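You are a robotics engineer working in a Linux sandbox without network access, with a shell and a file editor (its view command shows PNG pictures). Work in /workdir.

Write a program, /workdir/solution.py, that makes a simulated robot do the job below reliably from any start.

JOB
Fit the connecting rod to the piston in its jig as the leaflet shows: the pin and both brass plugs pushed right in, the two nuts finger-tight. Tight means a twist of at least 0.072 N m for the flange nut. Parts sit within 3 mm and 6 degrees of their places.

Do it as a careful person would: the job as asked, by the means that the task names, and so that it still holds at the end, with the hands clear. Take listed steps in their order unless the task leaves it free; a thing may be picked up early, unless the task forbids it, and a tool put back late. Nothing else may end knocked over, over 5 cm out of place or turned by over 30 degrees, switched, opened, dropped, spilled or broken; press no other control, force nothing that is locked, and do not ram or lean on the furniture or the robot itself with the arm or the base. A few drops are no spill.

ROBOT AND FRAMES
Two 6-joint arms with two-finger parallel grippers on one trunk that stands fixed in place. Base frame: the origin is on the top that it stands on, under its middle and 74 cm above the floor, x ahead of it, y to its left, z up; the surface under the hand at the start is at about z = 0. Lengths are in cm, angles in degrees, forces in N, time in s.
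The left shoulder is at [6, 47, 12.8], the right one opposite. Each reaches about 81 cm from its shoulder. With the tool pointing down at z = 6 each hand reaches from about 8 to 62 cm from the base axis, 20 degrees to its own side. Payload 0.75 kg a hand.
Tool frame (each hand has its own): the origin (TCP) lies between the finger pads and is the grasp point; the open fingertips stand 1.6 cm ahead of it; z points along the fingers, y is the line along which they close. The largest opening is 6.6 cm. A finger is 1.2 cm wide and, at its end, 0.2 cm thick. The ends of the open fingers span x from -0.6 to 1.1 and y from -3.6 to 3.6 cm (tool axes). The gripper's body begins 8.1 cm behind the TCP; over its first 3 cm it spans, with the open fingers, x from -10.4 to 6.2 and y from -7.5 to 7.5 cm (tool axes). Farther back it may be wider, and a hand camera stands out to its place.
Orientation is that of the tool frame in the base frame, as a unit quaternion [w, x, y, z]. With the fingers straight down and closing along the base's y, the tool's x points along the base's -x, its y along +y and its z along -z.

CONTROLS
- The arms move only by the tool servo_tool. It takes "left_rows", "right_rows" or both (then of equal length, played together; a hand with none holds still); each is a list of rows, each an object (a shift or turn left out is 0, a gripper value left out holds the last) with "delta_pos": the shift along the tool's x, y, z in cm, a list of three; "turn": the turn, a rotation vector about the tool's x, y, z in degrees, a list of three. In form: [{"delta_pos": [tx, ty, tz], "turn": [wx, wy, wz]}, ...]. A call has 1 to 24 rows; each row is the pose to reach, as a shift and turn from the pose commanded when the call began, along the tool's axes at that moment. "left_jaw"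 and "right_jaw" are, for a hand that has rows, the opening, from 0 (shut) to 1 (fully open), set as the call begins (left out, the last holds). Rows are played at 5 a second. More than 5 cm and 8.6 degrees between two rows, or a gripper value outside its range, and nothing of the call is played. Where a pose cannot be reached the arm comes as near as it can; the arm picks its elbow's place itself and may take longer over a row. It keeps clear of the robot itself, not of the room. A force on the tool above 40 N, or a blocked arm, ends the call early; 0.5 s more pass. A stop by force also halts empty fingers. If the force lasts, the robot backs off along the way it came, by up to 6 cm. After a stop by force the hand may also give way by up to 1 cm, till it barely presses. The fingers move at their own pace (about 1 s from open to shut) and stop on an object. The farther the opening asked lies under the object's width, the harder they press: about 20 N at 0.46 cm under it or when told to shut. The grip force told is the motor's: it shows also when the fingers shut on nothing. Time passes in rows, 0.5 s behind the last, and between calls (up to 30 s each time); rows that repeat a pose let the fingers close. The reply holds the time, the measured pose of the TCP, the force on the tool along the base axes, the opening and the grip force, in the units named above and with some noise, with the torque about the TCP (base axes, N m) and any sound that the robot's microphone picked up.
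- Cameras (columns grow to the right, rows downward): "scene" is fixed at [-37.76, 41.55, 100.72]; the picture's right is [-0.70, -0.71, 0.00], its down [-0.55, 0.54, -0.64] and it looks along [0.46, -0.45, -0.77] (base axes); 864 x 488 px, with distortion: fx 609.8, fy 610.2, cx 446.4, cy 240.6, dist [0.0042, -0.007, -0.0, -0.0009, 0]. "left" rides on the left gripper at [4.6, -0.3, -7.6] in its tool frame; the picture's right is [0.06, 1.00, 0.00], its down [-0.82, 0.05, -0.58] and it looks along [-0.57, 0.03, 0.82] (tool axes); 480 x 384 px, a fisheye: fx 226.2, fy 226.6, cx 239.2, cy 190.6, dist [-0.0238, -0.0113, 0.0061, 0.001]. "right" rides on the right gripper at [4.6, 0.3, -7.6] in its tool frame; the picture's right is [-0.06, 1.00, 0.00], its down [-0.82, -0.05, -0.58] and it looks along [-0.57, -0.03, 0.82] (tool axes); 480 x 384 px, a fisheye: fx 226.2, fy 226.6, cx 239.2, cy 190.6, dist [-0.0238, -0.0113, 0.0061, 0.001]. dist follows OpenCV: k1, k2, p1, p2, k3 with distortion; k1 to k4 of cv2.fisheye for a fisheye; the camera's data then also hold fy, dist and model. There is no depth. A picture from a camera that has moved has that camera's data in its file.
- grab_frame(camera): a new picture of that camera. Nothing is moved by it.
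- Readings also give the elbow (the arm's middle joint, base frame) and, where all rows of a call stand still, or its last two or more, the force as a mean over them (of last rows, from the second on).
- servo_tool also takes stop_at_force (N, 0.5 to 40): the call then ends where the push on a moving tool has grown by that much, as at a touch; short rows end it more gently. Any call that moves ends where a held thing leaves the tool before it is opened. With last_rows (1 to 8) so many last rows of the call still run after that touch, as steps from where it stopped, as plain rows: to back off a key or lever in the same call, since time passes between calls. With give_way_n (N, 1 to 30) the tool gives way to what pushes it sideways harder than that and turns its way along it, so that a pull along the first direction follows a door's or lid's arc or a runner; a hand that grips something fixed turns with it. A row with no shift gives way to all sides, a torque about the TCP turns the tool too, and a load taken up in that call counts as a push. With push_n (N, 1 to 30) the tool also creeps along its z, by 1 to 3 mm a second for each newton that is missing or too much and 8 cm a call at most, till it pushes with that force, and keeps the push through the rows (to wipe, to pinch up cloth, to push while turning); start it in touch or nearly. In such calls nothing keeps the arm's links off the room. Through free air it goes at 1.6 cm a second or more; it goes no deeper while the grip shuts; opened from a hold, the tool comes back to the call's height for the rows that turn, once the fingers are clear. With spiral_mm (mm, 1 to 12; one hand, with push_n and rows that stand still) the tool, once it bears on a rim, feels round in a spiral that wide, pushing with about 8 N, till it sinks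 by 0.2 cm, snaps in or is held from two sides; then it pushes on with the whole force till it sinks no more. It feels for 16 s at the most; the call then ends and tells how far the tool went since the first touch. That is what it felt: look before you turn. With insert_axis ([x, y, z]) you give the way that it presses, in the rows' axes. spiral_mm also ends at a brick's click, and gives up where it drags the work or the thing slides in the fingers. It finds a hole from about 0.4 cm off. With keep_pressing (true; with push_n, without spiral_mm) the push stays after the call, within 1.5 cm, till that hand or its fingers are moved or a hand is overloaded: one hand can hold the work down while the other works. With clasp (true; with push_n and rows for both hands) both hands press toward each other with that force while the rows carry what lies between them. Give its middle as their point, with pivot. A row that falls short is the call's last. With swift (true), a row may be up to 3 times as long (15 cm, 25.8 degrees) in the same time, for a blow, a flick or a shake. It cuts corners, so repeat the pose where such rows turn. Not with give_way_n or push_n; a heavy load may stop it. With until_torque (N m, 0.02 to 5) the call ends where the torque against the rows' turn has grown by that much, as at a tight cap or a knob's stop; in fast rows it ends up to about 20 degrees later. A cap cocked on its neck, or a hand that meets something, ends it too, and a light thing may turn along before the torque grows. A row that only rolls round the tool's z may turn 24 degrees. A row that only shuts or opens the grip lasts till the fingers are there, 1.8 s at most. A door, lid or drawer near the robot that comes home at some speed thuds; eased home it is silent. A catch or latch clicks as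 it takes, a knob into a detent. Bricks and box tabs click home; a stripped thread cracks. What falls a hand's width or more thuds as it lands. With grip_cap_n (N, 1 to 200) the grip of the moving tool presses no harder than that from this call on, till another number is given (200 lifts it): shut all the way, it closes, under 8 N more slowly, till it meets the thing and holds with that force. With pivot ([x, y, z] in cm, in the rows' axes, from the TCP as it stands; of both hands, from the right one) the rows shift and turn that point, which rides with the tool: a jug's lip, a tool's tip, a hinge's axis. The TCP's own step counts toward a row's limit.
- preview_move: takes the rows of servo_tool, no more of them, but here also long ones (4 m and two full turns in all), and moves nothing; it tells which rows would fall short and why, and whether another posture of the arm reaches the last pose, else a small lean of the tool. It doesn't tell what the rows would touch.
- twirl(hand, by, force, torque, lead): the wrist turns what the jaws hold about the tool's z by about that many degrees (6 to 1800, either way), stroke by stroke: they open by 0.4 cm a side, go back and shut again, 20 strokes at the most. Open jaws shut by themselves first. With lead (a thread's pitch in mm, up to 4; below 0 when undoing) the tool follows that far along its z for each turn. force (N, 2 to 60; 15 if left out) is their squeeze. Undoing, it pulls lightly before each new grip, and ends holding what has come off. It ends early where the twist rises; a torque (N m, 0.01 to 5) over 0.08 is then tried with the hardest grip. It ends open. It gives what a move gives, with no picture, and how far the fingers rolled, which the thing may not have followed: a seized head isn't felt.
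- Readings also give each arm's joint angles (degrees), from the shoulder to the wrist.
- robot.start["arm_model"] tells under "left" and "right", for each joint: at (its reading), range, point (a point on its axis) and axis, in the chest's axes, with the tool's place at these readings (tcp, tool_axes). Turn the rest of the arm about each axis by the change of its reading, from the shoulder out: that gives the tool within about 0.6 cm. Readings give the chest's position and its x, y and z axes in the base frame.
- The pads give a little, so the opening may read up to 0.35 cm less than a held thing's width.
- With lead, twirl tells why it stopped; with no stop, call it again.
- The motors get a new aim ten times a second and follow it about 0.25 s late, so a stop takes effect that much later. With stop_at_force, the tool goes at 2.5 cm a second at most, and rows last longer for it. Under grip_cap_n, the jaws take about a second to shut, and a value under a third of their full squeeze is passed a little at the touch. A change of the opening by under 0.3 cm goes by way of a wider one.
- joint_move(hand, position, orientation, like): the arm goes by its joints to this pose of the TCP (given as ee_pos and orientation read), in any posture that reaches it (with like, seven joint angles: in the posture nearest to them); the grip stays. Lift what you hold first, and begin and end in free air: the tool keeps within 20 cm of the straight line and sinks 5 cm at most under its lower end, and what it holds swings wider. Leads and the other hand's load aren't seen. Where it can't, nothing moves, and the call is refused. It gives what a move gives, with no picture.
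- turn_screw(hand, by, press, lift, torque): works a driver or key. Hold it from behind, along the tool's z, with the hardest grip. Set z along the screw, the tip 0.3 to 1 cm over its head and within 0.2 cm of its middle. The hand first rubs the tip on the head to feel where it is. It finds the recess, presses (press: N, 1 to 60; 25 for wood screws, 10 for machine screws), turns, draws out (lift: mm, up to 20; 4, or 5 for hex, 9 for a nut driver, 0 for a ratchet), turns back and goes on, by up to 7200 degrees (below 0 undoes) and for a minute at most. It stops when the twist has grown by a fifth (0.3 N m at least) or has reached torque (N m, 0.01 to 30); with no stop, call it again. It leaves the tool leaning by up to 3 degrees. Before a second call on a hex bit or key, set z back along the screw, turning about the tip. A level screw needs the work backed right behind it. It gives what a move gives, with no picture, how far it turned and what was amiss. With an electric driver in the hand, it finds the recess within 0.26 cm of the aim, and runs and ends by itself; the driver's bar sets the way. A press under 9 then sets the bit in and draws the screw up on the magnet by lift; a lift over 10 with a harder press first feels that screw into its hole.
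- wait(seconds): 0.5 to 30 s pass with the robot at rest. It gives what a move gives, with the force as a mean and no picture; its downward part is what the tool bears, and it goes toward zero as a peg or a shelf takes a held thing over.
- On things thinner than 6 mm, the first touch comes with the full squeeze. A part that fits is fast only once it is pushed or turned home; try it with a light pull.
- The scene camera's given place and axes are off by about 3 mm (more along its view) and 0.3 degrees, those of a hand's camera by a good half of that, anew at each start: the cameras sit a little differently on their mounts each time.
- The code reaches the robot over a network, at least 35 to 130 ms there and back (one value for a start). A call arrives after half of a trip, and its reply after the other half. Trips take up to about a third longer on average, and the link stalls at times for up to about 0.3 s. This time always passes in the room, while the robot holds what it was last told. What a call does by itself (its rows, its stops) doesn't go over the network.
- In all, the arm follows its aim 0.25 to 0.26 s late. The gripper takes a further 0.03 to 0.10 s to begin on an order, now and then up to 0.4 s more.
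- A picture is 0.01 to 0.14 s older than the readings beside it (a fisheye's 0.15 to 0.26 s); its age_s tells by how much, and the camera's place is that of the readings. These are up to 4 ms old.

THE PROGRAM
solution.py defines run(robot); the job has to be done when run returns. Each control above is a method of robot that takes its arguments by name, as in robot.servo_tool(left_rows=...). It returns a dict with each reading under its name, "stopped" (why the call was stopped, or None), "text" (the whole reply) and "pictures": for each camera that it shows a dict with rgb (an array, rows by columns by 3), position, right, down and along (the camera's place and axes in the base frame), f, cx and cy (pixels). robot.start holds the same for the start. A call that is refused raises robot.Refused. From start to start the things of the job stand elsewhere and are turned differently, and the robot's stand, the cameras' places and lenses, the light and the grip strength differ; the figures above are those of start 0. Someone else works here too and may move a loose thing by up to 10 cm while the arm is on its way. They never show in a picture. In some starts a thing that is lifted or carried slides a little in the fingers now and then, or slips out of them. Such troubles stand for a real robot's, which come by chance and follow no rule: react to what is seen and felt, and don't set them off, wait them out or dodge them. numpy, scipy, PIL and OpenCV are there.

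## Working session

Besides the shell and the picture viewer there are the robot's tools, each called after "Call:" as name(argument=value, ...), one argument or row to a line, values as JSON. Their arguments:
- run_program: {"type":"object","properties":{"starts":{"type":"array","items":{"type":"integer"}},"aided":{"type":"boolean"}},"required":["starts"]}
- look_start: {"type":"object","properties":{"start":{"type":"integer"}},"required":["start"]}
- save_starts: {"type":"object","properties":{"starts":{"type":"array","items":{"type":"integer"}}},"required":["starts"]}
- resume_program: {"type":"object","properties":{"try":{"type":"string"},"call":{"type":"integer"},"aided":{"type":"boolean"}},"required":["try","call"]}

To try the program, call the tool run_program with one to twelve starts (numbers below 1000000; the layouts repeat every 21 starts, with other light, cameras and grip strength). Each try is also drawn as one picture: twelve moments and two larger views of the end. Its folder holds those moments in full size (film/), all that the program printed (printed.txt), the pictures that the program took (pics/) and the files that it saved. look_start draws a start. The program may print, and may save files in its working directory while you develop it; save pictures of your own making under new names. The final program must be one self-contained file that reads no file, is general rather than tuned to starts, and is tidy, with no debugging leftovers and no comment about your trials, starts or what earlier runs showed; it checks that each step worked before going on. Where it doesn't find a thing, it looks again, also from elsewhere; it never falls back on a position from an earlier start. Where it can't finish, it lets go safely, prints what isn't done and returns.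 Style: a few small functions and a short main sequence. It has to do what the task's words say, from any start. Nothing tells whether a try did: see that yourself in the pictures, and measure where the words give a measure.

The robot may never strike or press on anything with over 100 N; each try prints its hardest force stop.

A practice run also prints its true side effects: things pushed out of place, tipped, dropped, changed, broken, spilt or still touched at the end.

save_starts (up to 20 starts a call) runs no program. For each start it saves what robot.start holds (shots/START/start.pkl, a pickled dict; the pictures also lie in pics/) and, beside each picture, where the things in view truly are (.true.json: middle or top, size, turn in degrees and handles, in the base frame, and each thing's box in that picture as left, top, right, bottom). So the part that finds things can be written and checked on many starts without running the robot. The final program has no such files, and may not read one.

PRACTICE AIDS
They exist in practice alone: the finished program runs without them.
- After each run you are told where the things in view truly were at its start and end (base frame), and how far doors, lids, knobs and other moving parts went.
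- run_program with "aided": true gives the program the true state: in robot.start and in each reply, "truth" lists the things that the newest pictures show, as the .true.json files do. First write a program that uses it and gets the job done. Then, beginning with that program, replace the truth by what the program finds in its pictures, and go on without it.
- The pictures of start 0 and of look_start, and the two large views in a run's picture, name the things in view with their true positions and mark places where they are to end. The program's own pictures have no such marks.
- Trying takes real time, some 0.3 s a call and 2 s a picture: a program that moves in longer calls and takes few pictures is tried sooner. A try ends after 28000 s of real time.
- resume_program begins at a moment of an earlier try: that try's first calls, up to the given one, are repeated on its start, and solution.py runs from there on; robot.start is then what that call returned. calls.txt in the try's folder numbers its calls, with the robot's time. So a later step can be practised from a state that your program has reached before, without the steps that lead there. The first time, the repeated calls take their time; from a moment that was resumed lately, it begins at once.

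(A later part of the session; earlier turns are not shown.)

```bash
cd /workdir && cat dev.py lg.sh build.py ed.py; ls; ls runs | tail -30
```

```text
import sys; sys.path.insert(0,'/workdir')
import os; os.environ['OMP_NUM_THREADS']=os.environ['OPENBLAS_NUM_THREADS']='1'
import asm,pickle,time,traceback
from asm import *
np.set_printoptions(precision=2,suppress=True,linewidth=250)
NAMES={'connecting rod':'connecting rod','pin':'gudgeon pin','plug':'pin plug','rod shell':'rod shell','mandrel':'setting mandrel','rod cap':'rod cap','nut':'flange nut'}
class Log:
    """wraps the robot: counts calls, logs to log.txt"""
    def __init__(s,robot,first=0):
        s.r=robot; s.start=robot.start; s.n=first; s.f=open('log.txt','w',buffering=1); s.Refused=robot.Refused; s.t=0; s.truth={}; s.fresh={}; s.station=None; s.npic=0; s.keep=[]; s.shots=[]; s.kf=open('keep.pkl','wb')
        asm.note=s.note; s.see(robot.start)
    def note(s,*a):
        a=list(a)
        if a[0] in('in hand','examine','last look','pushed','believed','inserted') and s.fresh:
            a+=['TRUE',s.tell(NAMES[a[1]])]
            if a[0]=='pushed': a+=[s.tell('gudgeon pin'),s.tell('piston')]
        if a[0]=='jig offset' and s.station.load and s.fresh:
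            l=s.station.load; m=apply(l.arm.tool@l.pose,(l.part.shape.points.max(0)+l.part.shape.points.min(0))/2)+s.offset()-a[2]
            t=[t['centre'] for t in s.fresh.get(NAMES[l.part.name],[])]
            if t: a+=['ERR',min([m-x for x in t],key=norm)]
        if a[0]=='piston': a+=[s.tell('piston')]
        if a[0] in('in hand','pushed','examine','last look'): s.keep.append((s.n,a[0],a[1],s.shots[-(2 if a[0]=='examine' else 1):],s.station.load and s.station.load.pose,s.fresh)); pickle.dump(s.keep[-1],s.kf); s.keep.pop(); s.kf.flush()
        print(f'[{s.n} {s.t:.0f}s]',*[round(float(x),2) if isinstance(x,(float,np.floating)) else x for x in a],file=s.f)
    def offset(s): return np.r_[np.array(s.truth['piston'][0]['centre'][:2])-s.station.jig[:2,3],0]
    def tell(s,n): return [(t['centre'],t['yaw'],t['tilt']) for t in s.fresh.get(n,[])]
    def see(s,r):
        if r.get('truth'):
            d={}
            for t in r['truth']: d.setdefault(t['name'],[]).append(t)
            s.truth.update(d); s.fresh=d
    def __getattr__(s,k):
        if k.startswith('__'): raise AttributeError(k)
        def call(**kw):
            s.n+=1
            try: r=getattr(s.r,k)(**kw)
            except s.Refused as e: s.note('!! REFUSED',str(e)[:300]); raise
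            s.t=r.get('time_s',s.t); s.see(r)
            if k=='grab_frame' and s.station and kw['camera']!='scene':
                a=s.station.arms[kw['camera']=='right']; s.shots=s.shots[-2:]+[(a.name,a.joints,a.gap,r['pictures'][a.name])]
            if k!='grab_frame':
                ex=[l[:200] for l in r['text'].split('\n') if not l.strip().startswith(('left_','right_','chest','time_s','stops so')) and 'joints allow' not in l]
                ex=[l for l in ex if 'stops so far' not in l]
                if ex or r['stopped']: s.note('!!',k,ex)
            return r
        return call
    def show(s,*names):
        s.fresh={}; s.grab_frame(camera='scene')
        for n in names: s.note('TRUTH',n,s.tell(n))
def state(a): return f"{a.name} p{a.tool[:3,3]} aim{a.aim[:3,3]-a.tool[:3,3]} gap {a.gap} grip {a.reply[a.name+'_grip_force']} F{a.reply.get(a.name+'_mean force',a.reply[a.name+'_force'])} T{a.reply[a.name+'_torque']}"
def drive(robot,resume=None):
    """Runs asm.run with logging and a checkpoint after each part; resume=(run folder, number of parts done)"""
    log=Log(robot); done=[]; install=asm.install; init=Station.__init__; old=None
    if resume:
        n,old,olddone=pickle.load(open(f'/workdir/runs/{resume[0]}/cp{resume[1]}.pkl','rb')); log.n=n
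    def new_init(st,r):
        init(st,r); log.station=st
        if old:
            st.__dict__.update({k:v for k,v in old.__dict__.items() if k!='refused'}); st.set_known(); st.leads=[]
            for a in st.arms: a.robot=r
    Station.__init__=new_init
    if old:
        real={k:getattr(Station,k) for k in('survey','calibrate','find_holder')}
        for k in real: setattr(Station,k,lambda st:old.holder_pose)
    def checkpoint(st):
        keep=st.refused,st.room; st.refused=st.room=None
        for a in st.arms: a.robot=None
        pickle.dump((log.n,st,done),open(f'cp{len(done)}.pkl','wb')); st.refused,st.room=keep
        for a in st.arms: a.robot=log
        log.note('CHECKPOINT',len(done),'cpu',time.process_time())
    def new_install(st,part,*a,**k):
        if old and len(done)<len(olddone): done.append(olddone[len(done)]); return done[-1]
        if old:
            for key,f in real.items(): setattr(Station,key,f)
        if not done: st.holder_pose=a[2] if len(a)>2 else None; log.note('cal',[x.error for x in st.arms],six(st.jig)); checkpoint(st)
        log.note('=== STEP',part.name); T=install(st,part,*a,**k); done.append(T); checkpoint(st); return T
    asm.install=new_install
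    big=asm.big_end
    asm.big_end=lambda st: st.jig if old and len(done)<len(olddone) else big(st)
    push=asm.push_home
    asm.push_home=lambda *a: True if old and len(done)<len(olddone) else push(*a)
    try: asm.run(log)
    except BaseException: log.note('CRASH',traceback.format_exc()); raise
    log.note('END')
#!/bin/bash
# lg.sh RUN [extra filter] : compact log
grep -vE "sighting|route [0-9]+ 0.0 0.0|spot pin [0-9.]+ 0\.[01][0-9]? 0 |look for|views [a-z]+ \[[0-9. ]{0,16}\]|settle|holder|advance|hover${2:+|$2}" runs/$1/log.txt | cut -c1-${W:-220} | sed -E 's/ +/ /g; s/connecting rod/rod/'
import glob
src=''.join(open(f).read() for f in sorted(glob.glob('/workdir/src/[a-z]_*.py')))
open('/workdir/asm.py','w').write(src.rstrip()+'\n')
print(len(src.splitlines()),'lines')
def sub(f,a,b):
    import glob
    f=glob.glob(f'/workdir/src/{f}_*.py')[0]
    s=open(f).read(); assert s.count(a)>=1,(f,a); open(f,'w').write(s.replace(a,b,1))
__pycache__
an1.py
an2.py
an3.py
an4.py
asm.py
build.py
cam.py
dev.py
ed.py
fit_finger.py
fit_jig.py
fit_parts.py
geo.py
kin.py
kv.py
lg.sh
lib0.py
offline.py
pics
prep13.py
runs
shapefit.py
sheet.py
shots
solution.py
src
start0
t1.py
t_cal.py
t_cal2.py
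t_cal3.py
t_col.py
t_col2.py
t_dim.py
t_hand.py
t_hand2.py
t_hand3.py
t_hand4.py
t_jig.py
t_map.py
t_one.py
t_pin.py
t_pin2.py
t_plan.py
t_r.py
t_rec.py
t_rec_show.py
t_spot.py
t_two.py
tmp
truth.pkl
v.py
025_start29
025_start30
026_start31
026_start32
026_start33
026_start34
026_start35
026_start36
026_start37
026_start38
026_start39
026_start40
027_start3
027_start6
027_start9
028_start3
028_start6
028_start9
029_start0
029_start1
029_start2
029_start3
029_start4
029_start5
029_start6
029_start7
029_start8
029_start9
030_start2
031_start2
```

```bash
cd /workdir && ls runs/030_start2 runs/031_start2; cat runs/030_start2/printed.txt | cut -c1-250 | head -40; cat runs/031_start2/printed.txt | cut -c1-250 | head -60; ls tmp
```

```text
runs/030_start2:
calls.txt
film
film.png
pics
printed.txt
solution.py

runs/031_start2:
calls.txt
film
film.png
pics
printed.txt
solution.py
start p [13.49, -6.44, 7.77] gap 1.46 F [0.6, 10.6, 2.9] [(' pin', [14.0, -9.7, 7.2], 87.0, 1), ('plug', [14.1, -7.6, 7.2], 86.0, 168), ('plug', [13.9, -11.7, 7.2], -93.0, 12)] 
1.5 p [13.63, -6.49, 7.62] gap 1.52 F [0.3, 6.9, -0.7] [(' pin', [14.0, -9.6, 7.2], 91.0, 1), ('plug', [13.5, 5.8, 0.7], 78.0, 92), ('plug', [14.0, -11.7, 7.2], -89.0, 13)] 
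1.6 p [13.84, -6.63, 7.77] gap 1.58 F [1.1, 4.3, 0.1] [(' pin', [14.0, -9.7, 7.2], 92.0, 1), ('plug', [14.0, 5.6, 0.7], 63.0, 43), ('plug', [14.1, -11.7, 7.2], -87.0, 13)] 
1.8 p [13.82, -6.69, 7.78] gap 1.84 F [2.2, 2.8, 1.0] [(' pin', [14.0, -9.7, 7.2], 92.0, 2), ('plug', [14.0, 5.6, 0.7], 63.0, 43), ('plug', [14.1, -11.7, 7.2], -87.0, 13)] 
2.1 p [13.71, -6.71, 7.83] gap 2.12 F [0.7, 3.9, 0.0] [(' pin', [14.0, -9.6, 7.2], 92.0, 2), ('plug', [14.0, 5.6, 0.7], 63.0, 43), ('plug', [14.1, -11.7, 7.2], -87.0, 13)] 
2.6 p [13.9, -6.78, 7.89] gap 2.59 F [-0.2, 1.3, 1.0] [(' pin', [14.0, -9.6, 7.2], 93.0, 2), ('plug', [14.0, 5.6, 0.7], 63.0, 43), ('plug', [14.1, -11.7, 7.2], -87.0, 13)] 
0.4 p [13.89, -6.78, 7.89] gap 2.59 F [1.3, -2.2, 0.9] [(' pin', [14.0, -9.6, 7.2], 93.0, 2), ('plug', [14.0, 5.6, 0.7], 63.0, 43), ('plug', [14.1, -11.7, 7.2], -87.0, 13)] 
0.4 p [13.85, -6.63, 7.89] gap 2.59 F [1.7, -3.5, 0.1] [(' pin', [14.0, -9.6, 7.2], 93.0, 2), ('plug', [14.0, 5.6, 0.7], 63.0, 43), ('plug', [14.1, -11.7, 7.2], -87.0, 13)] 
0.4 p [13.59, -6.39, 8.05] gap 2.62 F [0.7, -4.1, -1.0] [(' pin', [14.0, -9.6, 7.2], 92.0, 2), ('plug', [14.0, 5.6, 0.7], 63.0, 43), ('plug', [14.1, -11.7, 7.2], -87.0, 13)] 
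0.4 p [13.54, -6.2, 8.38] gap 2.62 F [1.0, -3.4, 0.0] [(' pin', [14.0, -9.6, 7.2], 92.0, 2), ('plug', [14.0, 5.6, 0.7], 63.0, 43), ('plug', [14.1, -11.7, 7.2], -87.0, 13)] 
1 p [13.35, -5.62, 9.25] gap 2.62 F [0.6, -4.0, -1.9] [(' pin', [14.0, -9.6, 7.2], 92.0, 2), ('plug', [14.0, 5.6, 0.7], 63.0, 43), ('plug', [14.1, -11.7, 7.2], -87.0, 13)] 
1.9 p [13.06, -4.46, 10.85] gap 2.62 F [0.4, -2.9, -1.3] [(' pin', [14.0, -9.6, 7.2], 92.0, 2), ('plug', [14.0, 5.6, 0.7], 63.0, 43), ('plug', [14.1, -11.7, 7.2], -87.0, 13)] 
start p [13.49, -6.44, 7.77] gap 1.46 F [0.6, 10.6, 2.9] [('plug', [14.1, -7.6, 7.2], 86.0, 168), ('plug', [13.9, -11.7, 7.2], -93.0, 12)] 
-0.15 p [13.5, -6.45, 7.77] gap 1.46 F [-0.2, 9.4, 2.8] [('plug', [14.1, -7.6, 7.2], 86.0, 168), ('plug', [13.9, -11.7, 7.2], -93.0, 12)] 
-0.15 p [13.5, -6.45, 7.77] gap 1.46 F [0.4, 7.4, 4.1] [('plug', [14.2, -7.6, 7.2], 86.0, 168), ('plug', [13.9, -11.7, 7.2], -93.0, 12)] 
-0.15 p [13.5, -6.44, 7.76] gap 1.46 F [-0.9, 4.3, 3.3] [('plug', [14.2, -7.6, 7.2], 86.0, 168), ('plug', [13.9, -11.7, 7.2], -93.0, 12)] 
-0.15 p [13.5, -6.43, 7.76] gap 1.46 F [1.7, 2.7, 1.5] [('plug', [14.1, -7.6, 7.2], 86.0, 168), ('plug', [13.9, -11.7, 7.2], -93.0, 12)] 
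open p [13.52, -6.48, 7.82] gap 2.64 F [0.9, -1.5, 1.0] [(' pin', [14.0, -9.6, 7.2], 88.0, 0), ('plug', [14.5, 0.6, 1.0], -88.0, 90), ('plug', [13.9, -11.7, 7.2], -92.0, 12)] 
back p [13.09, -4.79, 9.61] gap 2.64 F [0.4, -4.0, -1.6] [(' pin', [14.0, -9.6, 7.2], 88.0, 0), ('plug', [14.5, 0.6, 1.0], -88.0, 90), ('plug', [13.9, -11.7, 7.2], -92.0, 12)] 
a.png
an1.pkl
b.png
cal2.pkl
cap.png
d.py
d13.pkl
driver.py
edit1.py
layouts.png
mandrel.png
nut.png
ortho.pkl
p0.txt
p1.txt
pin0.pkl
pin1.pkl
plug.png
rec0.pkl
rec1.pkl
rows.pkl
sheet0.png
sheet12.png
sheet16.png
sheet4.png
sheet8.png
shell.png
src_028
```

```bash
cd /workdir && for s in 0 2 3 4 5 6 9; do echo "== $s"; grep -E "inserted plug|pushed p|inserted pin" runs/029_start$s/log.txt | sed -E 's/ +/ /g' | cut -c1-230 | head -${N:-16}; done
```

```text
== 0
[273 616s] inserted pin -0.07 (0, 0) [ 0.7 -0.05 -0.44] [-0. -0.06 0.03] TRUE [([42.4, 2.3, 0.8], -60.0, 116)]
[336 771s] inserted pin -0.04 (0, 0) [ 0.33 -0.04 -0.52] [-0.04 -0.02 0.06] TRUE [([42.4, 2.1, 0.8], 30.0, 128)]
[372 844s] inserted pin 1.41 (0, 0) [-4.24 0.01 -0.06] [-3.76 0.01 -0.16] TRUE [([16.0, -8.8, 7.1], 90.0, 90)]
[383 860s] inserted pin 0.05 (0, 0) [-2.9 -0.01 0.09] [-2.4 -0.01 0.03] TRUE [([16.0, -7.5, 7.2], 89.0, 91)]
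[387 864s] pushed pin False 0.21 4.36 TRUE [([16.0, -7.5, 7.2], 89.0, 90)] [([16.0, -7.5, 7.2], 89.0, 90)] [([16.0, -5.0, 7.1], -91.0, 0)]
[402 888s] pushed pin True 0.29 2.47 TRUE [([16.0, -5.6, 7.2], 89.0, 89)] [([16.0, -5.6, 7.2], 89.0, 89)] [([16.0, -5.0, 7.1], -90.0, 0)]
[432 960s] inserted plug -0.06 (0, 0) [-0.46 0.11 0.18] [-0.06 0.13 0.04] TRUE [([9.9, 5.4, 0.7], 93.0, 20), ([38.6, -4.6, 1.0], -179.0, 146)]
[467 1043s] inserted plug 1.44 (0, 0) [-1.07 -0.37 1.08] [-0.48 -0.38 1.46] TRUE [([39.1, -5.2, 2.1], 178.0, 21), ([39.2, -4.5, 0.6], -177.0, 147)]
[538 1214s] inserted plug -0.05 (0, 0) [-0.89 0.11 0.15] [ 0.11 0.12 -0.09] TRUE [([38.2, -4.7, 0.7], 167.0, 20), ([32.1, -4.2, 0.8], -32.0, 72)]
[571 1283s] inserted plug 0.07 (0, 0) [-1.11 0.03 -0.5 ] [-0.52 0.03 -0.03] TRUE [([16.0, -7.3, 7.2], -90.0, 30), ([31.7, -4.7, 0.7], -46.0, 28)]
[575 1287s] pushed plug False 0.35 3.34 TRUE [([16.0, -7.3, 7.2], -90.0, 30), ([31.7, -4.7, 0.7], -46.0, 28)] [([16.0, -5.2, 7.2], 90.0, 91)] [([16.0, -5.0, 7.1], -90.0, 0)]
[584 1300s] pushed plug True 0.27 2.98 TRUE [([16.0, -6.7, 7.2], -90.0, 30), ([31.7, -4.7, 0.7], -46.0, 28)] [([16.0, -4.9, 7.2], 90.0, 89)] [([16.0, -5.0, 7.1], -90.0, 0)]
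[634 1393s] inserted plug 0.06 (0, 0) [-0.43 0.18 -0.18] [0.04 0.17 0.18] TRUE [([16.0, -6.7, 7.2], -90.0, 30), ([39.5, -4.4, 0.7], 179.0, 27)]
[669 1467s] inserted plug 0.15 (0, 0) [-1.08 -0.03 -0.43] [-0.6 -0.02 -0.04] TRUE [([16.0, -6.7, 7.2], -90.0, 30), ([16.0, -2.6, 7.2], 88.0, 11)]
[673 1471s] pushed plug False 0.35 3.44 TRUE [([15.9, -6.7, 7.2], -93.0, 30), ([16.1, -2.6, 7.2], 87.0, 11)] [([16.0, -4.9, 7.2], 88.0, 90)] [([16.0, -5.0, 7.1], -93.0, 0)]
[683 1488s] pushed plug True 0.23 2.5 TRUE [([15.9, -7.0, 7.2], -92.0, 30), ([16.1, -3.4, 7.2], 88.0, 12)] [([16.0, -5.2, 7.2], 88.0, 88)] [([16.0, -5.0, 7.1], -92.0, 0)]
== 2
[124 310s] inserted pin 0.04 (0, 0) [-2.97 0.04 0. ] [-2.39 0.03 0.02] TRUE [([14.0, -12.4, 7.2], 90.0, 1)]
[128 314s] pushed pin False 0.18 4.32 TRUE [([14.0, -12.4, 7.2], 90.0, 1)] [([14.0, -12.4, 7.2], 90.0, 1)] [([14.0, -10.0, 7.1], 90.0, 0)]
[140 332s] pushed pin True 0.24 2.59 TRUE [([14.0, -10.7, 7.2], 90.0, 4)] [([14.0, -10.7, 7.2], 90.0, 4)] [([14.0, -10.0, 7.1], 90.0, 0)]
[176 414s] inserted plug 0.41 (0, 0) [-1.37 -0.13 -0.49] [-0.87 -0.12 -0.14] TRUE [([28.5, -26.4, 0.7], -56.0, 20), ([14.4, -12.6, 7.1], -83.0, 11)]
[188 434s] inserted plug 0.11 (0, 0) [-1.07 -0.01 -0.39] [-0.56 -0. -0.04] TRUE [([28.5, -26.4, 0.7], -56.0, 20), ([14.1, -12.3, 7.2], -89.0, 11)]
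[192 438s] pushed plug False 0.29 3.35 TRUE [([28.5, -26.4, 0.7], -56.0, 20), ([13.9, -12.3, 7.2], -93.0, 12)] [([14.0, -9.6, 7.2], 87.0, 1)] [([14.0, -10.0, 7.1], 87.0, 0)]
[201 452s] pushed plug True 0.23 2.96 TRUE [([28.5, -26.4, 0.7], -56.0, 20), ([13.9, -11.6, 7.2], -94.0, 12)] [([14.0, -9.6, 7.2], 87.0, 1)] [([14.0, -10.0, 7.1], 87.0, 0)]
[228 501s] inserted plug 0.01 (0, 0) [-0.93 -0.03 -0.11] [-0.06 -0.04 -0.09] TRUE [([29.0, -11.4, 1.4], 60.0, 25), ([13.9, -11.6, 7.2], -94.0, 12)]
[259 571s] inserted plug 0.04 (0, 0) [ 0.06 0.12 -0.39] [0.14 0.12 0.14] TRUE [([29.2, -7.9, 1.2], 120.0, 164), ([13.9, -11.6, 7.2], -94.0, 12)]
[292 642s] inserted plug 0.08 (0, 0) [-1.08 0.01 -0.38] [-0.53 0.01 -0.04] TRUE [([14.1, -7.6, 7.2], 86.0, 168), ([13.9, -11.7, 7.2], -93.0, 12)]
[296 647s] pushed plug False 0.07 3.01 TRUE [([14.7, 5.8, 0.7], -93.0, 20), ([14.0, -11.7, 7.2], -91.0, 12)] [([14.0, -9.6, 7.2], 89.0, 1)] [([14.0, -10.0, 7.1], 89.0, 0)]
[305 660s] pushed plug True 0.06 2.39 TRUE [([14.7, 5.8, 0.7], -93.0, 20), ([14.0, -11.7, 7.2], -91.0, 12)] [([14.0, -9.6, 7.2], 89.0, 1)] [([14.0, -10.0, 7.1], 89.0, 0)]
[360 835s] inserted plug 0.05 (0, 0) [-1.13 -0.05 -0.18] [-0.5 -0.05 -0.07] TRUE [([14.0, -7.6, 7.2], 90.0, 29), ([14.0, -11.9, 7.2], -91.0, 10)]
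[364 840s] pushed plug False 0.34 3.43 TRUE [([14.0, -7.6, 7.2], 90.0, 29), ([14.0, -11.9, 7.2], -91.0, 10)] [([14.0, -10.1, 7.2], 89.0, 3)] [([14.0, -10.0, 7.1], 89.0, 0)]
[373 853s] pushed plug True 0.28 2.98 TRUE [([14.0, -8.4, 7.2], 89.0, 30), ([14.0, -12.0, 7.2], -91.0, 10)] [([14.0, -10.2, 7.2], 89.0, 3)] [([14.0, -10.0, 7.1], 89.0, 0)]
[376 863s] pushed plug False 0.26 3.06 TRUE [([14.0, -8.4, 7.2], 89.0, 30), ([14.0, -12.0, 7.2], -91.0, 10)] [([14.0, -10.2, 7.2], 89.0, 3)] [([14.0, -10.0, 7.1], 89.0, 0)]
== 3
[141 262s] inserted pin 0.14 (0, 0) [-2.87 0. 0.1 ] [-2.49 0.01 -0.03] TRUE [([16.0, 2.5, 7.2], -90.0, 14)]
[145 267s] pushed pin False 0.27 4.4 TRUE [([16.0, 2.4, 7.2], -90.0, 16)] [([16.0, 2.4, 7.2], -90.0, 16)] [([16.0, 0.0, 7.1], -90.0, 0)]
[159 287s] pushed pin True 0.23 2.62 TRUE [([16.0, 0.8, 7.2], -91.0, 23)] [([16.0, 0.8, 7.2], -91.0, 23)] [([16.0, 0.0, 7.1], -90.0, 0)]
[198 386s] inserted plug 0.02 (0, 0) [-1.13 0.08 -0.24] [-0.47 0.08 -0.03] TRUE [([1.5, 17.6, 0.7], 107.0, 20), ([16.0, 2.3, 7.2], 89.0, 13)]
[202 390s] pushed plug False 0.36 3.38 TRUE [([1.5, 17.6, 0.7], 107.0, 20), ([16.0, 2.3, 7.2], 89.0, 14)] [([16.0, 0.5, 7.2], -90.0, 23)] [([16.0, 0.0, 7.1], -90.0, 0)]
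[211 404s] pushed plug True 0.28 2.99 TRUE [([1.5, 17.6, 0.7], 107.0, 20), ([16.0, 1.6, 7.2], 90.0, 15)] [([16.0, -0.2, 7.2], -90.0, 25)] [([16.0, 0.0, 7.1], -90.0, 0)]
[260 502s] inserted plug -0.02 (0, 0) [-0.74 0.15 0.38] [-0.11 0.16 -0.05] TRUE [([35.4, -1.6, 0.7], -151.0, 39), ([16.0, 1.6, 7.2], 90.0, 15)]
[296 586s] inserted plug 0.4 (0, 0) [-1.32 -0.05 -0.23] [-0.85 -0.05 0. ] TRUE [([16.0, -2.5, 7.1], -90.0, 33), ([16.0, 2.2, 7.2], 90.0, 14)]
[306 601s] inserted plug 0.36 (0, 0) [-1.24 -0.12 -0.18] [-0.81 -0.12 0.06] TRUE [([16.1, -2.4, 7.1], -91.0, 34), ([16.0, 2.3, 7.2], 90.0, 14)]
[315 614s] inserted plug 0.49 (0.13, 0) [-1.33 -0.16 -0.26] [-0.94 -0.15 -0. ] TRUE [([16.2, -2.6, 6.9], -90.0, 33), ([16.0, 2.3, 7.2], 90.0, 14)]
[326 630s] inserted plug 0.3 (-0.13, 0) [-1.15 -0. -0.36] [-0.75 -0. -0.12] TRUE [([16.0, -2.3, 7.2], -91.0, 33), ([16.0, 2.3, 7.2], 90.0, 15)]
[335 643s] inserted plug 0.4 (0, 0.1) [-1.26 -0.11 -0.23] [-0.85 -0.11 0.01] TRUE [([16.0, -2.4, 7.1], -90.0, 34), ([16.0, 2.3, 7.2], 90.0, 15)]
[344 655s] inserted plug 0.51 (0, -0.1) [-1.32 -0.11 -0.26] [-0.96 -0.11 0. ] TRUE [([16.2, -2.5, 7.0], -89.0, 34), ([16.0, 2.3, 7.2], 90.0, 15)]
[354 673s] inserted plug -0.06 (0, 0) [-0.64 -0.05 -0.1 ] [-0.01 -0.05 0.04] TRUE [([28.9, 5.2, 0.7], -62.0, 38), ([16.0, 2.3, 7.2], 90.0, 15)]
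[384 730s] inserted plug 0.4 (0, 0) [-1.19 -0.05 -0.26] [-0.85 -0.05 0.02] TRUE [([16.1, -2.4, 7.1], -90.0, 33), ([16.0, 2.3, 7.2], 90.0, 15)]
[397 752s] inserted plug 0.5 (0, 0) [-1.29 -0.18 -0.29] [-0.96 -0.19 -0.02] TRUE [([16.3, -2.6, 7.1], -88.0, 33), ([16.0, 2.3, 7.2], 90.0, 15)]
== 4
[275 752s] inserted pin 0.07 (0, 0) [-2.86 -0. 0.01] [-2.42 0. 0.04] TRUE [([11.0, 7.4, 7.2], 90.0, 1)]
[279 757s] pushed pin False 0.22 4.28 TRUE [([11.0, 7.4, 7.2], 90.0, 1)] [([11.0, 7.4, 7.2], 90.0, 1)] [([11.0, 5.0, 7.1], -90.0, 0)]
[291 774s] pushed pin True 0.22 2.58 TRUE [([11.0, 5.7, 7.2], 90.0, 0)] [([11.0, 5.7, 7.2], 90.0, 0)] [([11.0, 5.0, 7.1], -90.0, 0)]
[338 896s] inserted plug 0.21 (0, 0) [-1.05 0.08 -0.3 ] [-0.66 0.08 -0.01] TRUE [([11.1, 7.4, 7.1], 92.0, 14), ([-3.1, 34.7, 0.7], -112.0, 20)]
[342 901s] pushed plug False 0.07 3.02 TRUE [([10.2, 13.6, 1.0], 11.0, 90), ([-3.1, 34.7, 0.7], -112.0, 20)] [([11.0, 4.5, 7.2], 92.0, 6)] [([11.0, 5.0, 7.1], -87.0, 0)]
[351 915s] pushed plug True 0.07 3.01 TRUE [([10.2, 13.6, 1.0], 11.0, 90), ([-3.1, 34.7, 0.7], -112.0, 20)] [([11.0, 4.5, 7.2], 92.0, 6)] [([11.0, 5.0, 7.1], -87.0, 0)]
[380 974s] inserted plug -0.0 (0, 0) [ 0.06 0.28 -0.17] [0.03 0.28 0.1 ] TRUE [([10.3, 16.0, 1.0], -1.0, 164), ([-3.1, 34.7, 0.7], -112.0, 20)]
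[411 1030s] inserted plug 0.06 (0, 0) [-1.09 -0.03 -0.24] [-0.51 -0.04 0.05] TRUE [([10.9, 7.1, 7.2], 96.0, 150), ([-3.1, 34.7, 0.7], -112.0, 20)]
[415 1034s] pushed plug False 0.29 3.17 TRUE [([10.9, 7.1, 7.2], 93.0, 147), ([-3.1, 34.7, 0.7], -112.0, 20)] [([11.0, 4.5, 7.2], 92.0, 5)] [([11.0, 5.0, 7.1], -87.0, 0)]
[424 1048s] pushed plug True 0.28 2.95 TRUE [([10.9, 6.6, 7.2], 94.0, 142), ([-3.1, 34.7, 0.7], -112.0, 20)] [([11.0, 4.5, 7.2], 92.0, 5)] [([11.0, 5.0, 7.1], -87.0, 0)]
[509 1249s] inserted plug -0.06 (0, 0) [-0.29 -0.2 0.11] [ 0.11 -0.22 0.04] TRUE [([13.9, -8.6, 1.4], -124.0, 126)]
[544 1312s] inserted plug 0.06 (0, 0) [-1.16 0.01 -0.35] [-0.5 0.01 0.06] TRUE [([11.1, 2.8, 7.2], -87.0, 123)]
[548 1317s] pushed plug False 0.3 3.23 TRUE [([11.0, 2.8, 7.2], -89.0, 123)] [([11.0, 4.6, 7.2], 90.0, 4)] [([11.0, 5.0, 7.1], -90.0, 0)]
[559 1334s] pushed plug True 0.3 2.98 TRUE [([11.0, 3.4, 7.2], -90.0, 123)] [([11.0, 5.2, 7.2], 90.0, 3)] [([11.0, 5.0, 7.1], -90.0, 0)]
[562 1346s] pushed plug False 0.28 3.04 TRUE [([11.0, 7.0, 7.2], 90.0, 143), ([11.0, 3.4, 7.2], -90.0, 123)] [([11.0, 5.2, 7.2], 90.0, 3)] [([11.0, 5.0, 7.1], -90.0, 0)]
[571 1359s] pushed plug True 0.21 2.84 TRUE [([11.0, 6.7, 7.2], 90.0, 143), ([11.0, 3.1, 7.2], -90.0, 122)] [([11.0, 4.9, 7.2], 90.0, 3)] [([11.0, 5.0, 7.1], -90.0, 0)]
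== 5
[175 452s] inserted pin 1.18 (0, 0) [-4.35 0.03 0.14] [-3.53 0.04 -0.11] TRUE [([16.0, 3.5, 7.1], -90.0, 20)]
[189 471s] inserted pin -0.02 (0, 0) [-3.18 0.02 0.18] [-2.33 0.03 -0.05] TRUE [([15.9, 2.3, 7.2], -88.0, 20)]
[193 475s] pushed pin False 0.16 4.16 TRUE [([15.9, 2.2, 7.2], -88.0, 19)] [([15.9, 2.2, 7.2], -88.0, 19)] [([16.0, 0.0, 7.1], -88.0, 0)]
[206 493s] pushed pin True 0.23 2.54 TRUE [([16.0, 0.7, 7.2], -89.0, 20)] [([16.0, 0.7, 7.2], -89.0, 20)] [([16.0, 0.0, 7.1], -88.0, 0)]
[243 593s] inserted plug -0.0 (0, 0) [-0.16 -0.07 -0.25] [-0.03 -0.05 0.1 ] TRUE [([12.2, 10.9, 0.7], 37.0, 20), ([7.1, 12.9, 1.0], 1.0, 56)]
[276 659s] inserted plug 0.21 (0, 0) [-1.18 -0. -0.32] [-0.66 0. -0.07] TRUE [([16.0, 2.5, 7.1], 92.0, 12), ([6.7, 12.9, 0.7], -4.0, 65)]
[280 665s] pushed plug False 0.06 2.28 TRUE [([16.1, 7.7, 1.2], -91.0, 127), ([6.7, 12.9, 0.7], -4.0, 65)] [([16.0, 0.4, 7.2], -89.0, 22)] [([16.0, 0.0, 7.1], -88.0, 0)]
[291 682s] pushed plug True 0.07 3.01 TRUE [([16.1, 7.7, 1.2], -91.0, 127), ([6.7, 12.9, 0.7], -4.0, 65)] [([16.0, 0.4, 7.2], -89.0, 22)] [([16.0, 0.0, 7.1], -88.0, 0)]
[327 764s] inserted plug 0.25 (0, 0) [-1.31 0.01 -0.38] [-0.7 0.02 -0.02] TRUE [([16.1, 7.7, 1.2], -91.0, 127), ([15.9, 2.4, 7.1], 88.0, 62)]
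[331 769s] pushed plug False 0.33 3.33 TRUE [([16.1, 7.7, 1.2], -91.0, 127), ([15.9, 2.3, 7.2], 88.0, 62)] [([16.0, -0.5, 7.2], -88.0, 9)] [([16.0, 0.0, 7.1], -88.0, 0)]
[341 785s] pushed plug True 0.28 2.95 TRUE [([16.1, 7.7, 1.2], -91.0, 127), ([15.9, 1.7, 7.2], 92.0, 60)] [([16.0, -0.5, 7.2], -88.0, 9)] [([16.0, 0.0, 7.1], -88.0, 0)]
== 6
[133 317s] inserted pin 0.01 (0, 0) [-2.94 0.04 -0.05] [-2.36 0.04 -0.06] TRUE [([16.0, 2.4, 7.2], 90.0, 119)]
[137 321s] pushed pin False 0.24 4.27 TRUE [([16.0, 2.3, 7.2], 90.0, 118)] [([16.0, 2.3, 7.2], 90.0, 118)] [([16.0, 0.0, 7.1], -90.0, 0)]
[149 339s] pushed pin True 0.26 2.48 TRUE [([16.0, 0.7, 7.2], 90.0, 125)] [([16.0, 0.7, 7.2], 90.0, 125)] [([16.0, 0.0, 7.1], -90.0, 0)]
[181 422s] inserted plug 0.05 (0, 0) [-1.12 0.08 -0.16] [-0.03 0.1 -0.15] TRUE [([12.1, 13.1, 0.7], -42.0, 20), ([38.8, 6.6, 0.7], -150.0, 48)]
[214 494s] inserted plug 0.36 (0, 0) [-1.19 0.04 -0.41] [-0.81 0.04 -0. ] TRUE [([12.1, 13.1, 0.7], -42.0, 20), ([16.0, 2.5, 7.2], 88.0, 19)]
[225 511s] inserted plug 0.19 (0, 0) [-1.04 0.04 -0.42] [-0.64 0.03 -0. ] TRUE [([12.1, 13.1, 0.7], -42.0, 20), ([16.0, 2.4, 7.2], 89.0, 19)]
[229 515s] pushed plug False 0.34 3.38 TRUE [([12.1, 13.1, 0.7], -42.0, 20), ([15.9, 2.3, 7.2], 93.0, 17)] [([16.0, 0.5, 7.2], 93.0, 130)] [([16.0, 0.0, 7.1], -87.0, 0)]
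[239 530s] pushed plug True 0.24 2.99 TRUE [([12.1, 13.1, 0.7], -42.0, 20), ([15.9, 1.5, 7.2], 92.0, 15)] [([16.0, -0.3, 7.2], 92.0, 131)] [([16.0, 0.0, 7.1], -87.0, 0)]
[285 658s] inserted plug -0.16 (0, 0) [-0.06 0.11 -0.19] [-0.08 0.11 -0.09] TRUE [([34.9, 3.0, 0.7], -150.0, 23), ([15.9, 1.5, 7.2], 92.0, 15)]
[320 731s] inserted plug 0.23 (0, 0) [-1.09 -0.05 -0.42] [-0.68 -0.05 -0.01] TRUE [([16.1, -2.4, 7.2], -86.0, 12), ([15.9, 1.7, 7.2], 92.0, 14)]
[324 736s] pushed plug False 0.07 2.16 TRUE [([13.2, -10.4, 1.0], 25.0, 90), ([16.1, 1.7, 7.2], 86.0, 15)] [([16.0, -0.1, 7.2], 88.0, 137)] [([16.0, 0.0, 7.1], -93.0, 0)]
[333 750s] pushed plug True 0.09 3.02 TRUE [([13.2, -10.4, 1.0], 25.0, 90), ([16.1, 1.7, 7.2], 86.0, 15)] [([16.0, -0.1, 7.2], 88.0, 137)] [([16.0, 0.0, 7.1], -93.0, 0)]
[360 807s] inserted plug 0.01 (0, 0) [-0.24 0.17 -0.49] [-0.14 0.17 0.11] TRUE [([10.7, -11.0, 0.8], -179.0, 175), ([16.1, 1.7, 7.2], 86.0, 15)]
[389 867s] inserted plug 0.34 (0, 0) [-1.22 -0.05 -0.36] [-0.79 -0.06 -0.09] TRUE [([15.9, -2.5, 7.1], -92.0, 147), ([16.1, 2.1, 7.2], 88.0, 14)]
[400 885s] inserted plug 0.34 (0, 0) [-1.23 0.07 -0.32] [-0.79 0.06 -0.07] TRUE [([15.8, -2.5, 7.1], -91.0, 147), ([16.1, 2.1, 7.2], 88.0, 15)]
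[411 902s] inserted plug 0.31 (0.13, 0) [-1.21 -0.04 -0.25] [-0.76 -0.05 0. ] TRUE [([15.9, -2.5, 7.1], -92.0, 147), ([16.1, 2.1, 7.2], 88.0, 15)]
== 9
[106 218s] inserted pin -0.02 (0, 0) [-3.03 0.02 0.27] [-2.32 0.03 0.01] TRUE [([16.0, 2.4, 7.2], -90.0, 21)]
[110 223s] pushed pin False 0.22 4.35 TRUE [([16.0, 2.3, 7.2], -90.0, 21)] [([16.0, 2.3, 7.2], -90.0, 21)] [([16.0, 0.0, 7.1], -90.0, 0)]
[123 243s] pushed pin True 0.27 2.56 TRUE [([16.0, 0.7, 7.2], -90.0, 20)] [([16.0, 0.7, 7.2], -90.0, 20)] [([16.0, 0.0, 7.1], -90.0, 0)]
[156 314s] inserted plug 0.14 (0, 0) [-1.03 -0.02 -0.32] [-0.59 -0.02 -0.03] TRUE [([4.4, 19.7, 0.7], -175.0, 20), ([16.0, 2.4, 7.2], 92.0, 11)]
[160 318s] pushed plug False 0.36 3.45 TRUE [([4.4, 19.7, 0.7], -175.0, 20), ([16.1, 2.4, 7.2], 90.0, 14)] [([16.0, -0.4, 7.2], -91.0, 33)] [([16.0, 0.0, 7.1], -91.0, 0)]
[169 332s] pushed plug True 0.15 2.66 TRUE [([4.4, 19.7, 0.7], -175.0, 20), ([16.0, 1.6, 7.2], 88.0, 15)] [([16.0, -0.4, 7.2], -91.0, 33)] [([16.0, 0.0, 7.1], -91.0, 0)]
[206 425s] inserted plug -0.06 (0, 0) [-1. -0.12 0. ] [-0.05 -0.1 -0.03] TRUE [([13.7, -11.4, 0.9], -91.0, 29), ([16.0, 1.6, 7.2], 88.0, 15)]
[238 491s] inserted plug 0.23 (0, 0) [-1.14 0.04 -0.28] [-0.68 0.04 -0.04] TRUE [([15.9, -2.3, 7.2], -93.0, 12), ([16.0, 1.6, 7.2], 88.0, 15)]
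[242 496s] pushed plug False 0.21 3.4 TRUE [([15.9, -2.3, 7.2], -94.0, 10), ([16.1, 1.6, 7.2], 86.0, 14)] [([16.0, -0.2, 7.2], -92.0, 26)] [([16.0, 0.0, 7.1], -93.0, 0)]
[251 511s] pushed plug True 0.25 2.97 TRUE [([15.9, -1.5, 7.2], -92.0, 8), ([16.1, 2.1, 7.2], 86.0, 15)] [([16.0, 0.3, 7.2], -92.0, 26)] [([16.0, 0.0, 7.1], -93.0, 0)]
[254 522s] pushed plug False 0.31 3.13 TRUE [([15.9, -1.5, 7.2], -92.0, 8), ([16.1, 2.1, 7.2], 86.0, 15)] [([16.0, 0.3, 7.2], -92.0, 26)] [([16.0, 0.0, 7.1], -93.0, 0)]
[264 537s] pushed plug True 0.25 2.99 TRUE [([15.9, -1.9, 7.2], -92.0, 7), ([16.1, 1.7, 7.2], 88.0, 13)] [([16.0, -0.1, 7.2], -92.0, 26)] [([16.0, 0.0, 7.1], -93.0, 0)]
```

```bash
cd /workdir && cat runs/031_start2/solution.py; cat > solution.py <<'EOF'
import numpy as np
WAY=np.array([-.766,0,.643]); UP=np.array([-.643,0,-.766])
def run(robot):
    def show(tag,r):
        t=robot.grab_frame(camera='scene')['truth']+robot.grab_frame(camera='left')['truth']
        seen={(x['name'][-4:],tuple(x['centre']),x['yaw'],x['tilt']) for x in t if x['name'] in('gudgeon pin','pin plug')}
        print(tag,'p',r['left_ee_pos'],'gap',r['left_gripper_width'],'F',r['left_force'],sorted(seen))
    def go(d,n=3,**k): return robot.servo_tool(left_rows=[{'delta_pos':list(map(float,d))}]*n,**k)
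    r=robot.start; show('start',r); p0=np.array(r['left_ee_pos'])
    for i in range(14):
        r=go(-.15*WAY)
        if r['left_ee_pos'][1]-p0[1]>.2: break
    show('back %d'%i,r)
    r=go([0,0,0],5,left_jaw=.4); show('open',r)
    r=go([0,0,-2.5],5); show('away',r)
EOF
```

```text
import numpy as np
WAY,UP,SIDE=np.array([-.766,0,.643]),np.array([-.643,0,-.766]),np.array([0,1.,0])
def run(robot):
    r=robot.start; h='left' if r['left_gripper_width']<2 else 'right'
    def show(tag,r):
        p=robot.grab_frame(camera=h)
        print(tag,'p',r[h+'_ee_pos'],'gap',r[h+'_gripper_width'],'F',r[h+'_force'],[(t['name'][-4:],t['centre'],t['yaw'],t['tilt']) for t in p['truth'] if t['name'] in('pin plug','gudgeon pin')],r.get('stopped') or '')
    def mv(d): return robot.servo_tool(**{h+'_rows':[{'delta_pos':list(d)}]*2})
    show('start',r)
    for d in (.15,.15,.15,.15):
        show(-d,mv(-d*WAY))
    r=robot.servo_tool(**{h+'_rows':[{}]*3,h+'_jaw':2.6/6.6}); show('open',r)
    show('back',mv(np.array([0,0,-3.])))
```

Call:
resume_program(
  try="029_start2",
  call=292,
  aided=true,
)

```text
start 2: the program ran to its end; ended at 656 s after 18 calls; force stops 0; side effects: none; picture: runs/032_start2/film.png
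truly, at the start (base frame, cm): connecting rod middle [-0.7, -26.0, 9.0], turned 115.0 degrees; gudgeon pin middle [29.4, -35.7, 0.8], turned -173.0 degrees; pin plug middle [28.5, -26.4, 0.7], turned -56.0 degrees; pin plug middle [31.7, -40.5, 0.7], turned 78.0 degrees; rod shell middle [9.7, -5.3, 1.8], turned -46.0 degrees; setting mandrel middle [19.9, -5.9, 2.7], turned 120.0 degrees; rod cap middle [21.3, 8.0, 1.1], turned -16.0 degrees; flange nut middle [30.8, 19.1, 0.5], turned -147.0 degrees; flange nut middle [15.0, 25.8, 0.5], turned 99.0 degrees; pin holder middle [22.0, -36.0, 1.1], turned 90.0 degrees; piston middle [14.0, -10.0, 7.1], turned 90.0 degrees; rod holder middle [-0.7, -26.0, 6.1], turned 115.0 degrees; nut holder middle [21.0, 19.0, 0.9], turned 90.0 degrees
truly, at the end (base frame, cm): connecting rod middle [14.0, -10.0, 13.3], turned 89.0 degrees; gudgeon pin middle [14.0, -9.6, 7.2], turned 88.0 degrees; pin plug middle [17.9, 15.6, 0.7], turned -95.0 degrees; pin plug middle [13.9, -11.7, 7.2], turned -93.0 degrees; rod shell middle [9.7, -5.3, 1.8], turned -46.0 degrees; setting mandrel middle [19.9, -5.9, 2.7], turned 120.0 degrees; rod cap middle [21.3, 8.0, 1.1], turned -16.0 degrees; flange nut middle [30.8, 19.1, 0.5], turned -147.0 degrees; flange nut middle [15.0, 25.8, 0.5], turned 99.0 degrees; piston middle [14.0, -10.0, 7.1], turned 87.0 degrees; mandrel holder middle [9.0, 14.0, 1.1], turned 90.0 degrees; nut holder middle [21.0, 19.0, 0.9], turned 90.0 degrees; rod holder middle [-0.6, -26.4, 6.1], turned 115.0 degrees; pin holder middle [22.0, -36.0, 1.1], turned 90.0 degrees; leaflet middle [-23.0, 5.0, 13.3], turned 82.0 degrees
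start p [13.49, -6.44, 7.77] gap 1.46 F [0.6, 10.6, 2.9] [('plug', (13.9, -11.7, 7.2), -93.0, 12), ('plug', (14.1, -7.6, 7.2), 86.0, 168)]
back 7 p [13.41, -6.15, 7.72] gap 1.46 F [1.4, -4.7, 0.4] [(' pin', (14.0, -9.6, 7.2), 88.0, 0), ('plug', (13.9, -11.7, 7.2), -93.0, 12), ('plug', (14.1, -7.3, 7.1), 87.0, 168)]
open p [13.4, -6.0, 7.59] gap 2.62 F [1.4, -2.5, -0.3] [(' pin', (14.0, -9.6, 7.2), 88.0, 0), ('plug', (13.9, -11.7, 7.2), -93.0, 12), ('plug', (17.9, 15.6, 0.7), -95.0, 22)]
away p [13.25, -4.54, 9.35] gap 2.62 F [-0.4, -4.1, -0.8] [(' pin', (14.0, -9.6, 7.2), 88.0, 0), ('plug', (13.9, -11.7, 7.2), -93.0, 12), ('plug', (17.9, 15.6, 0.7), -95.0, 22)]
```

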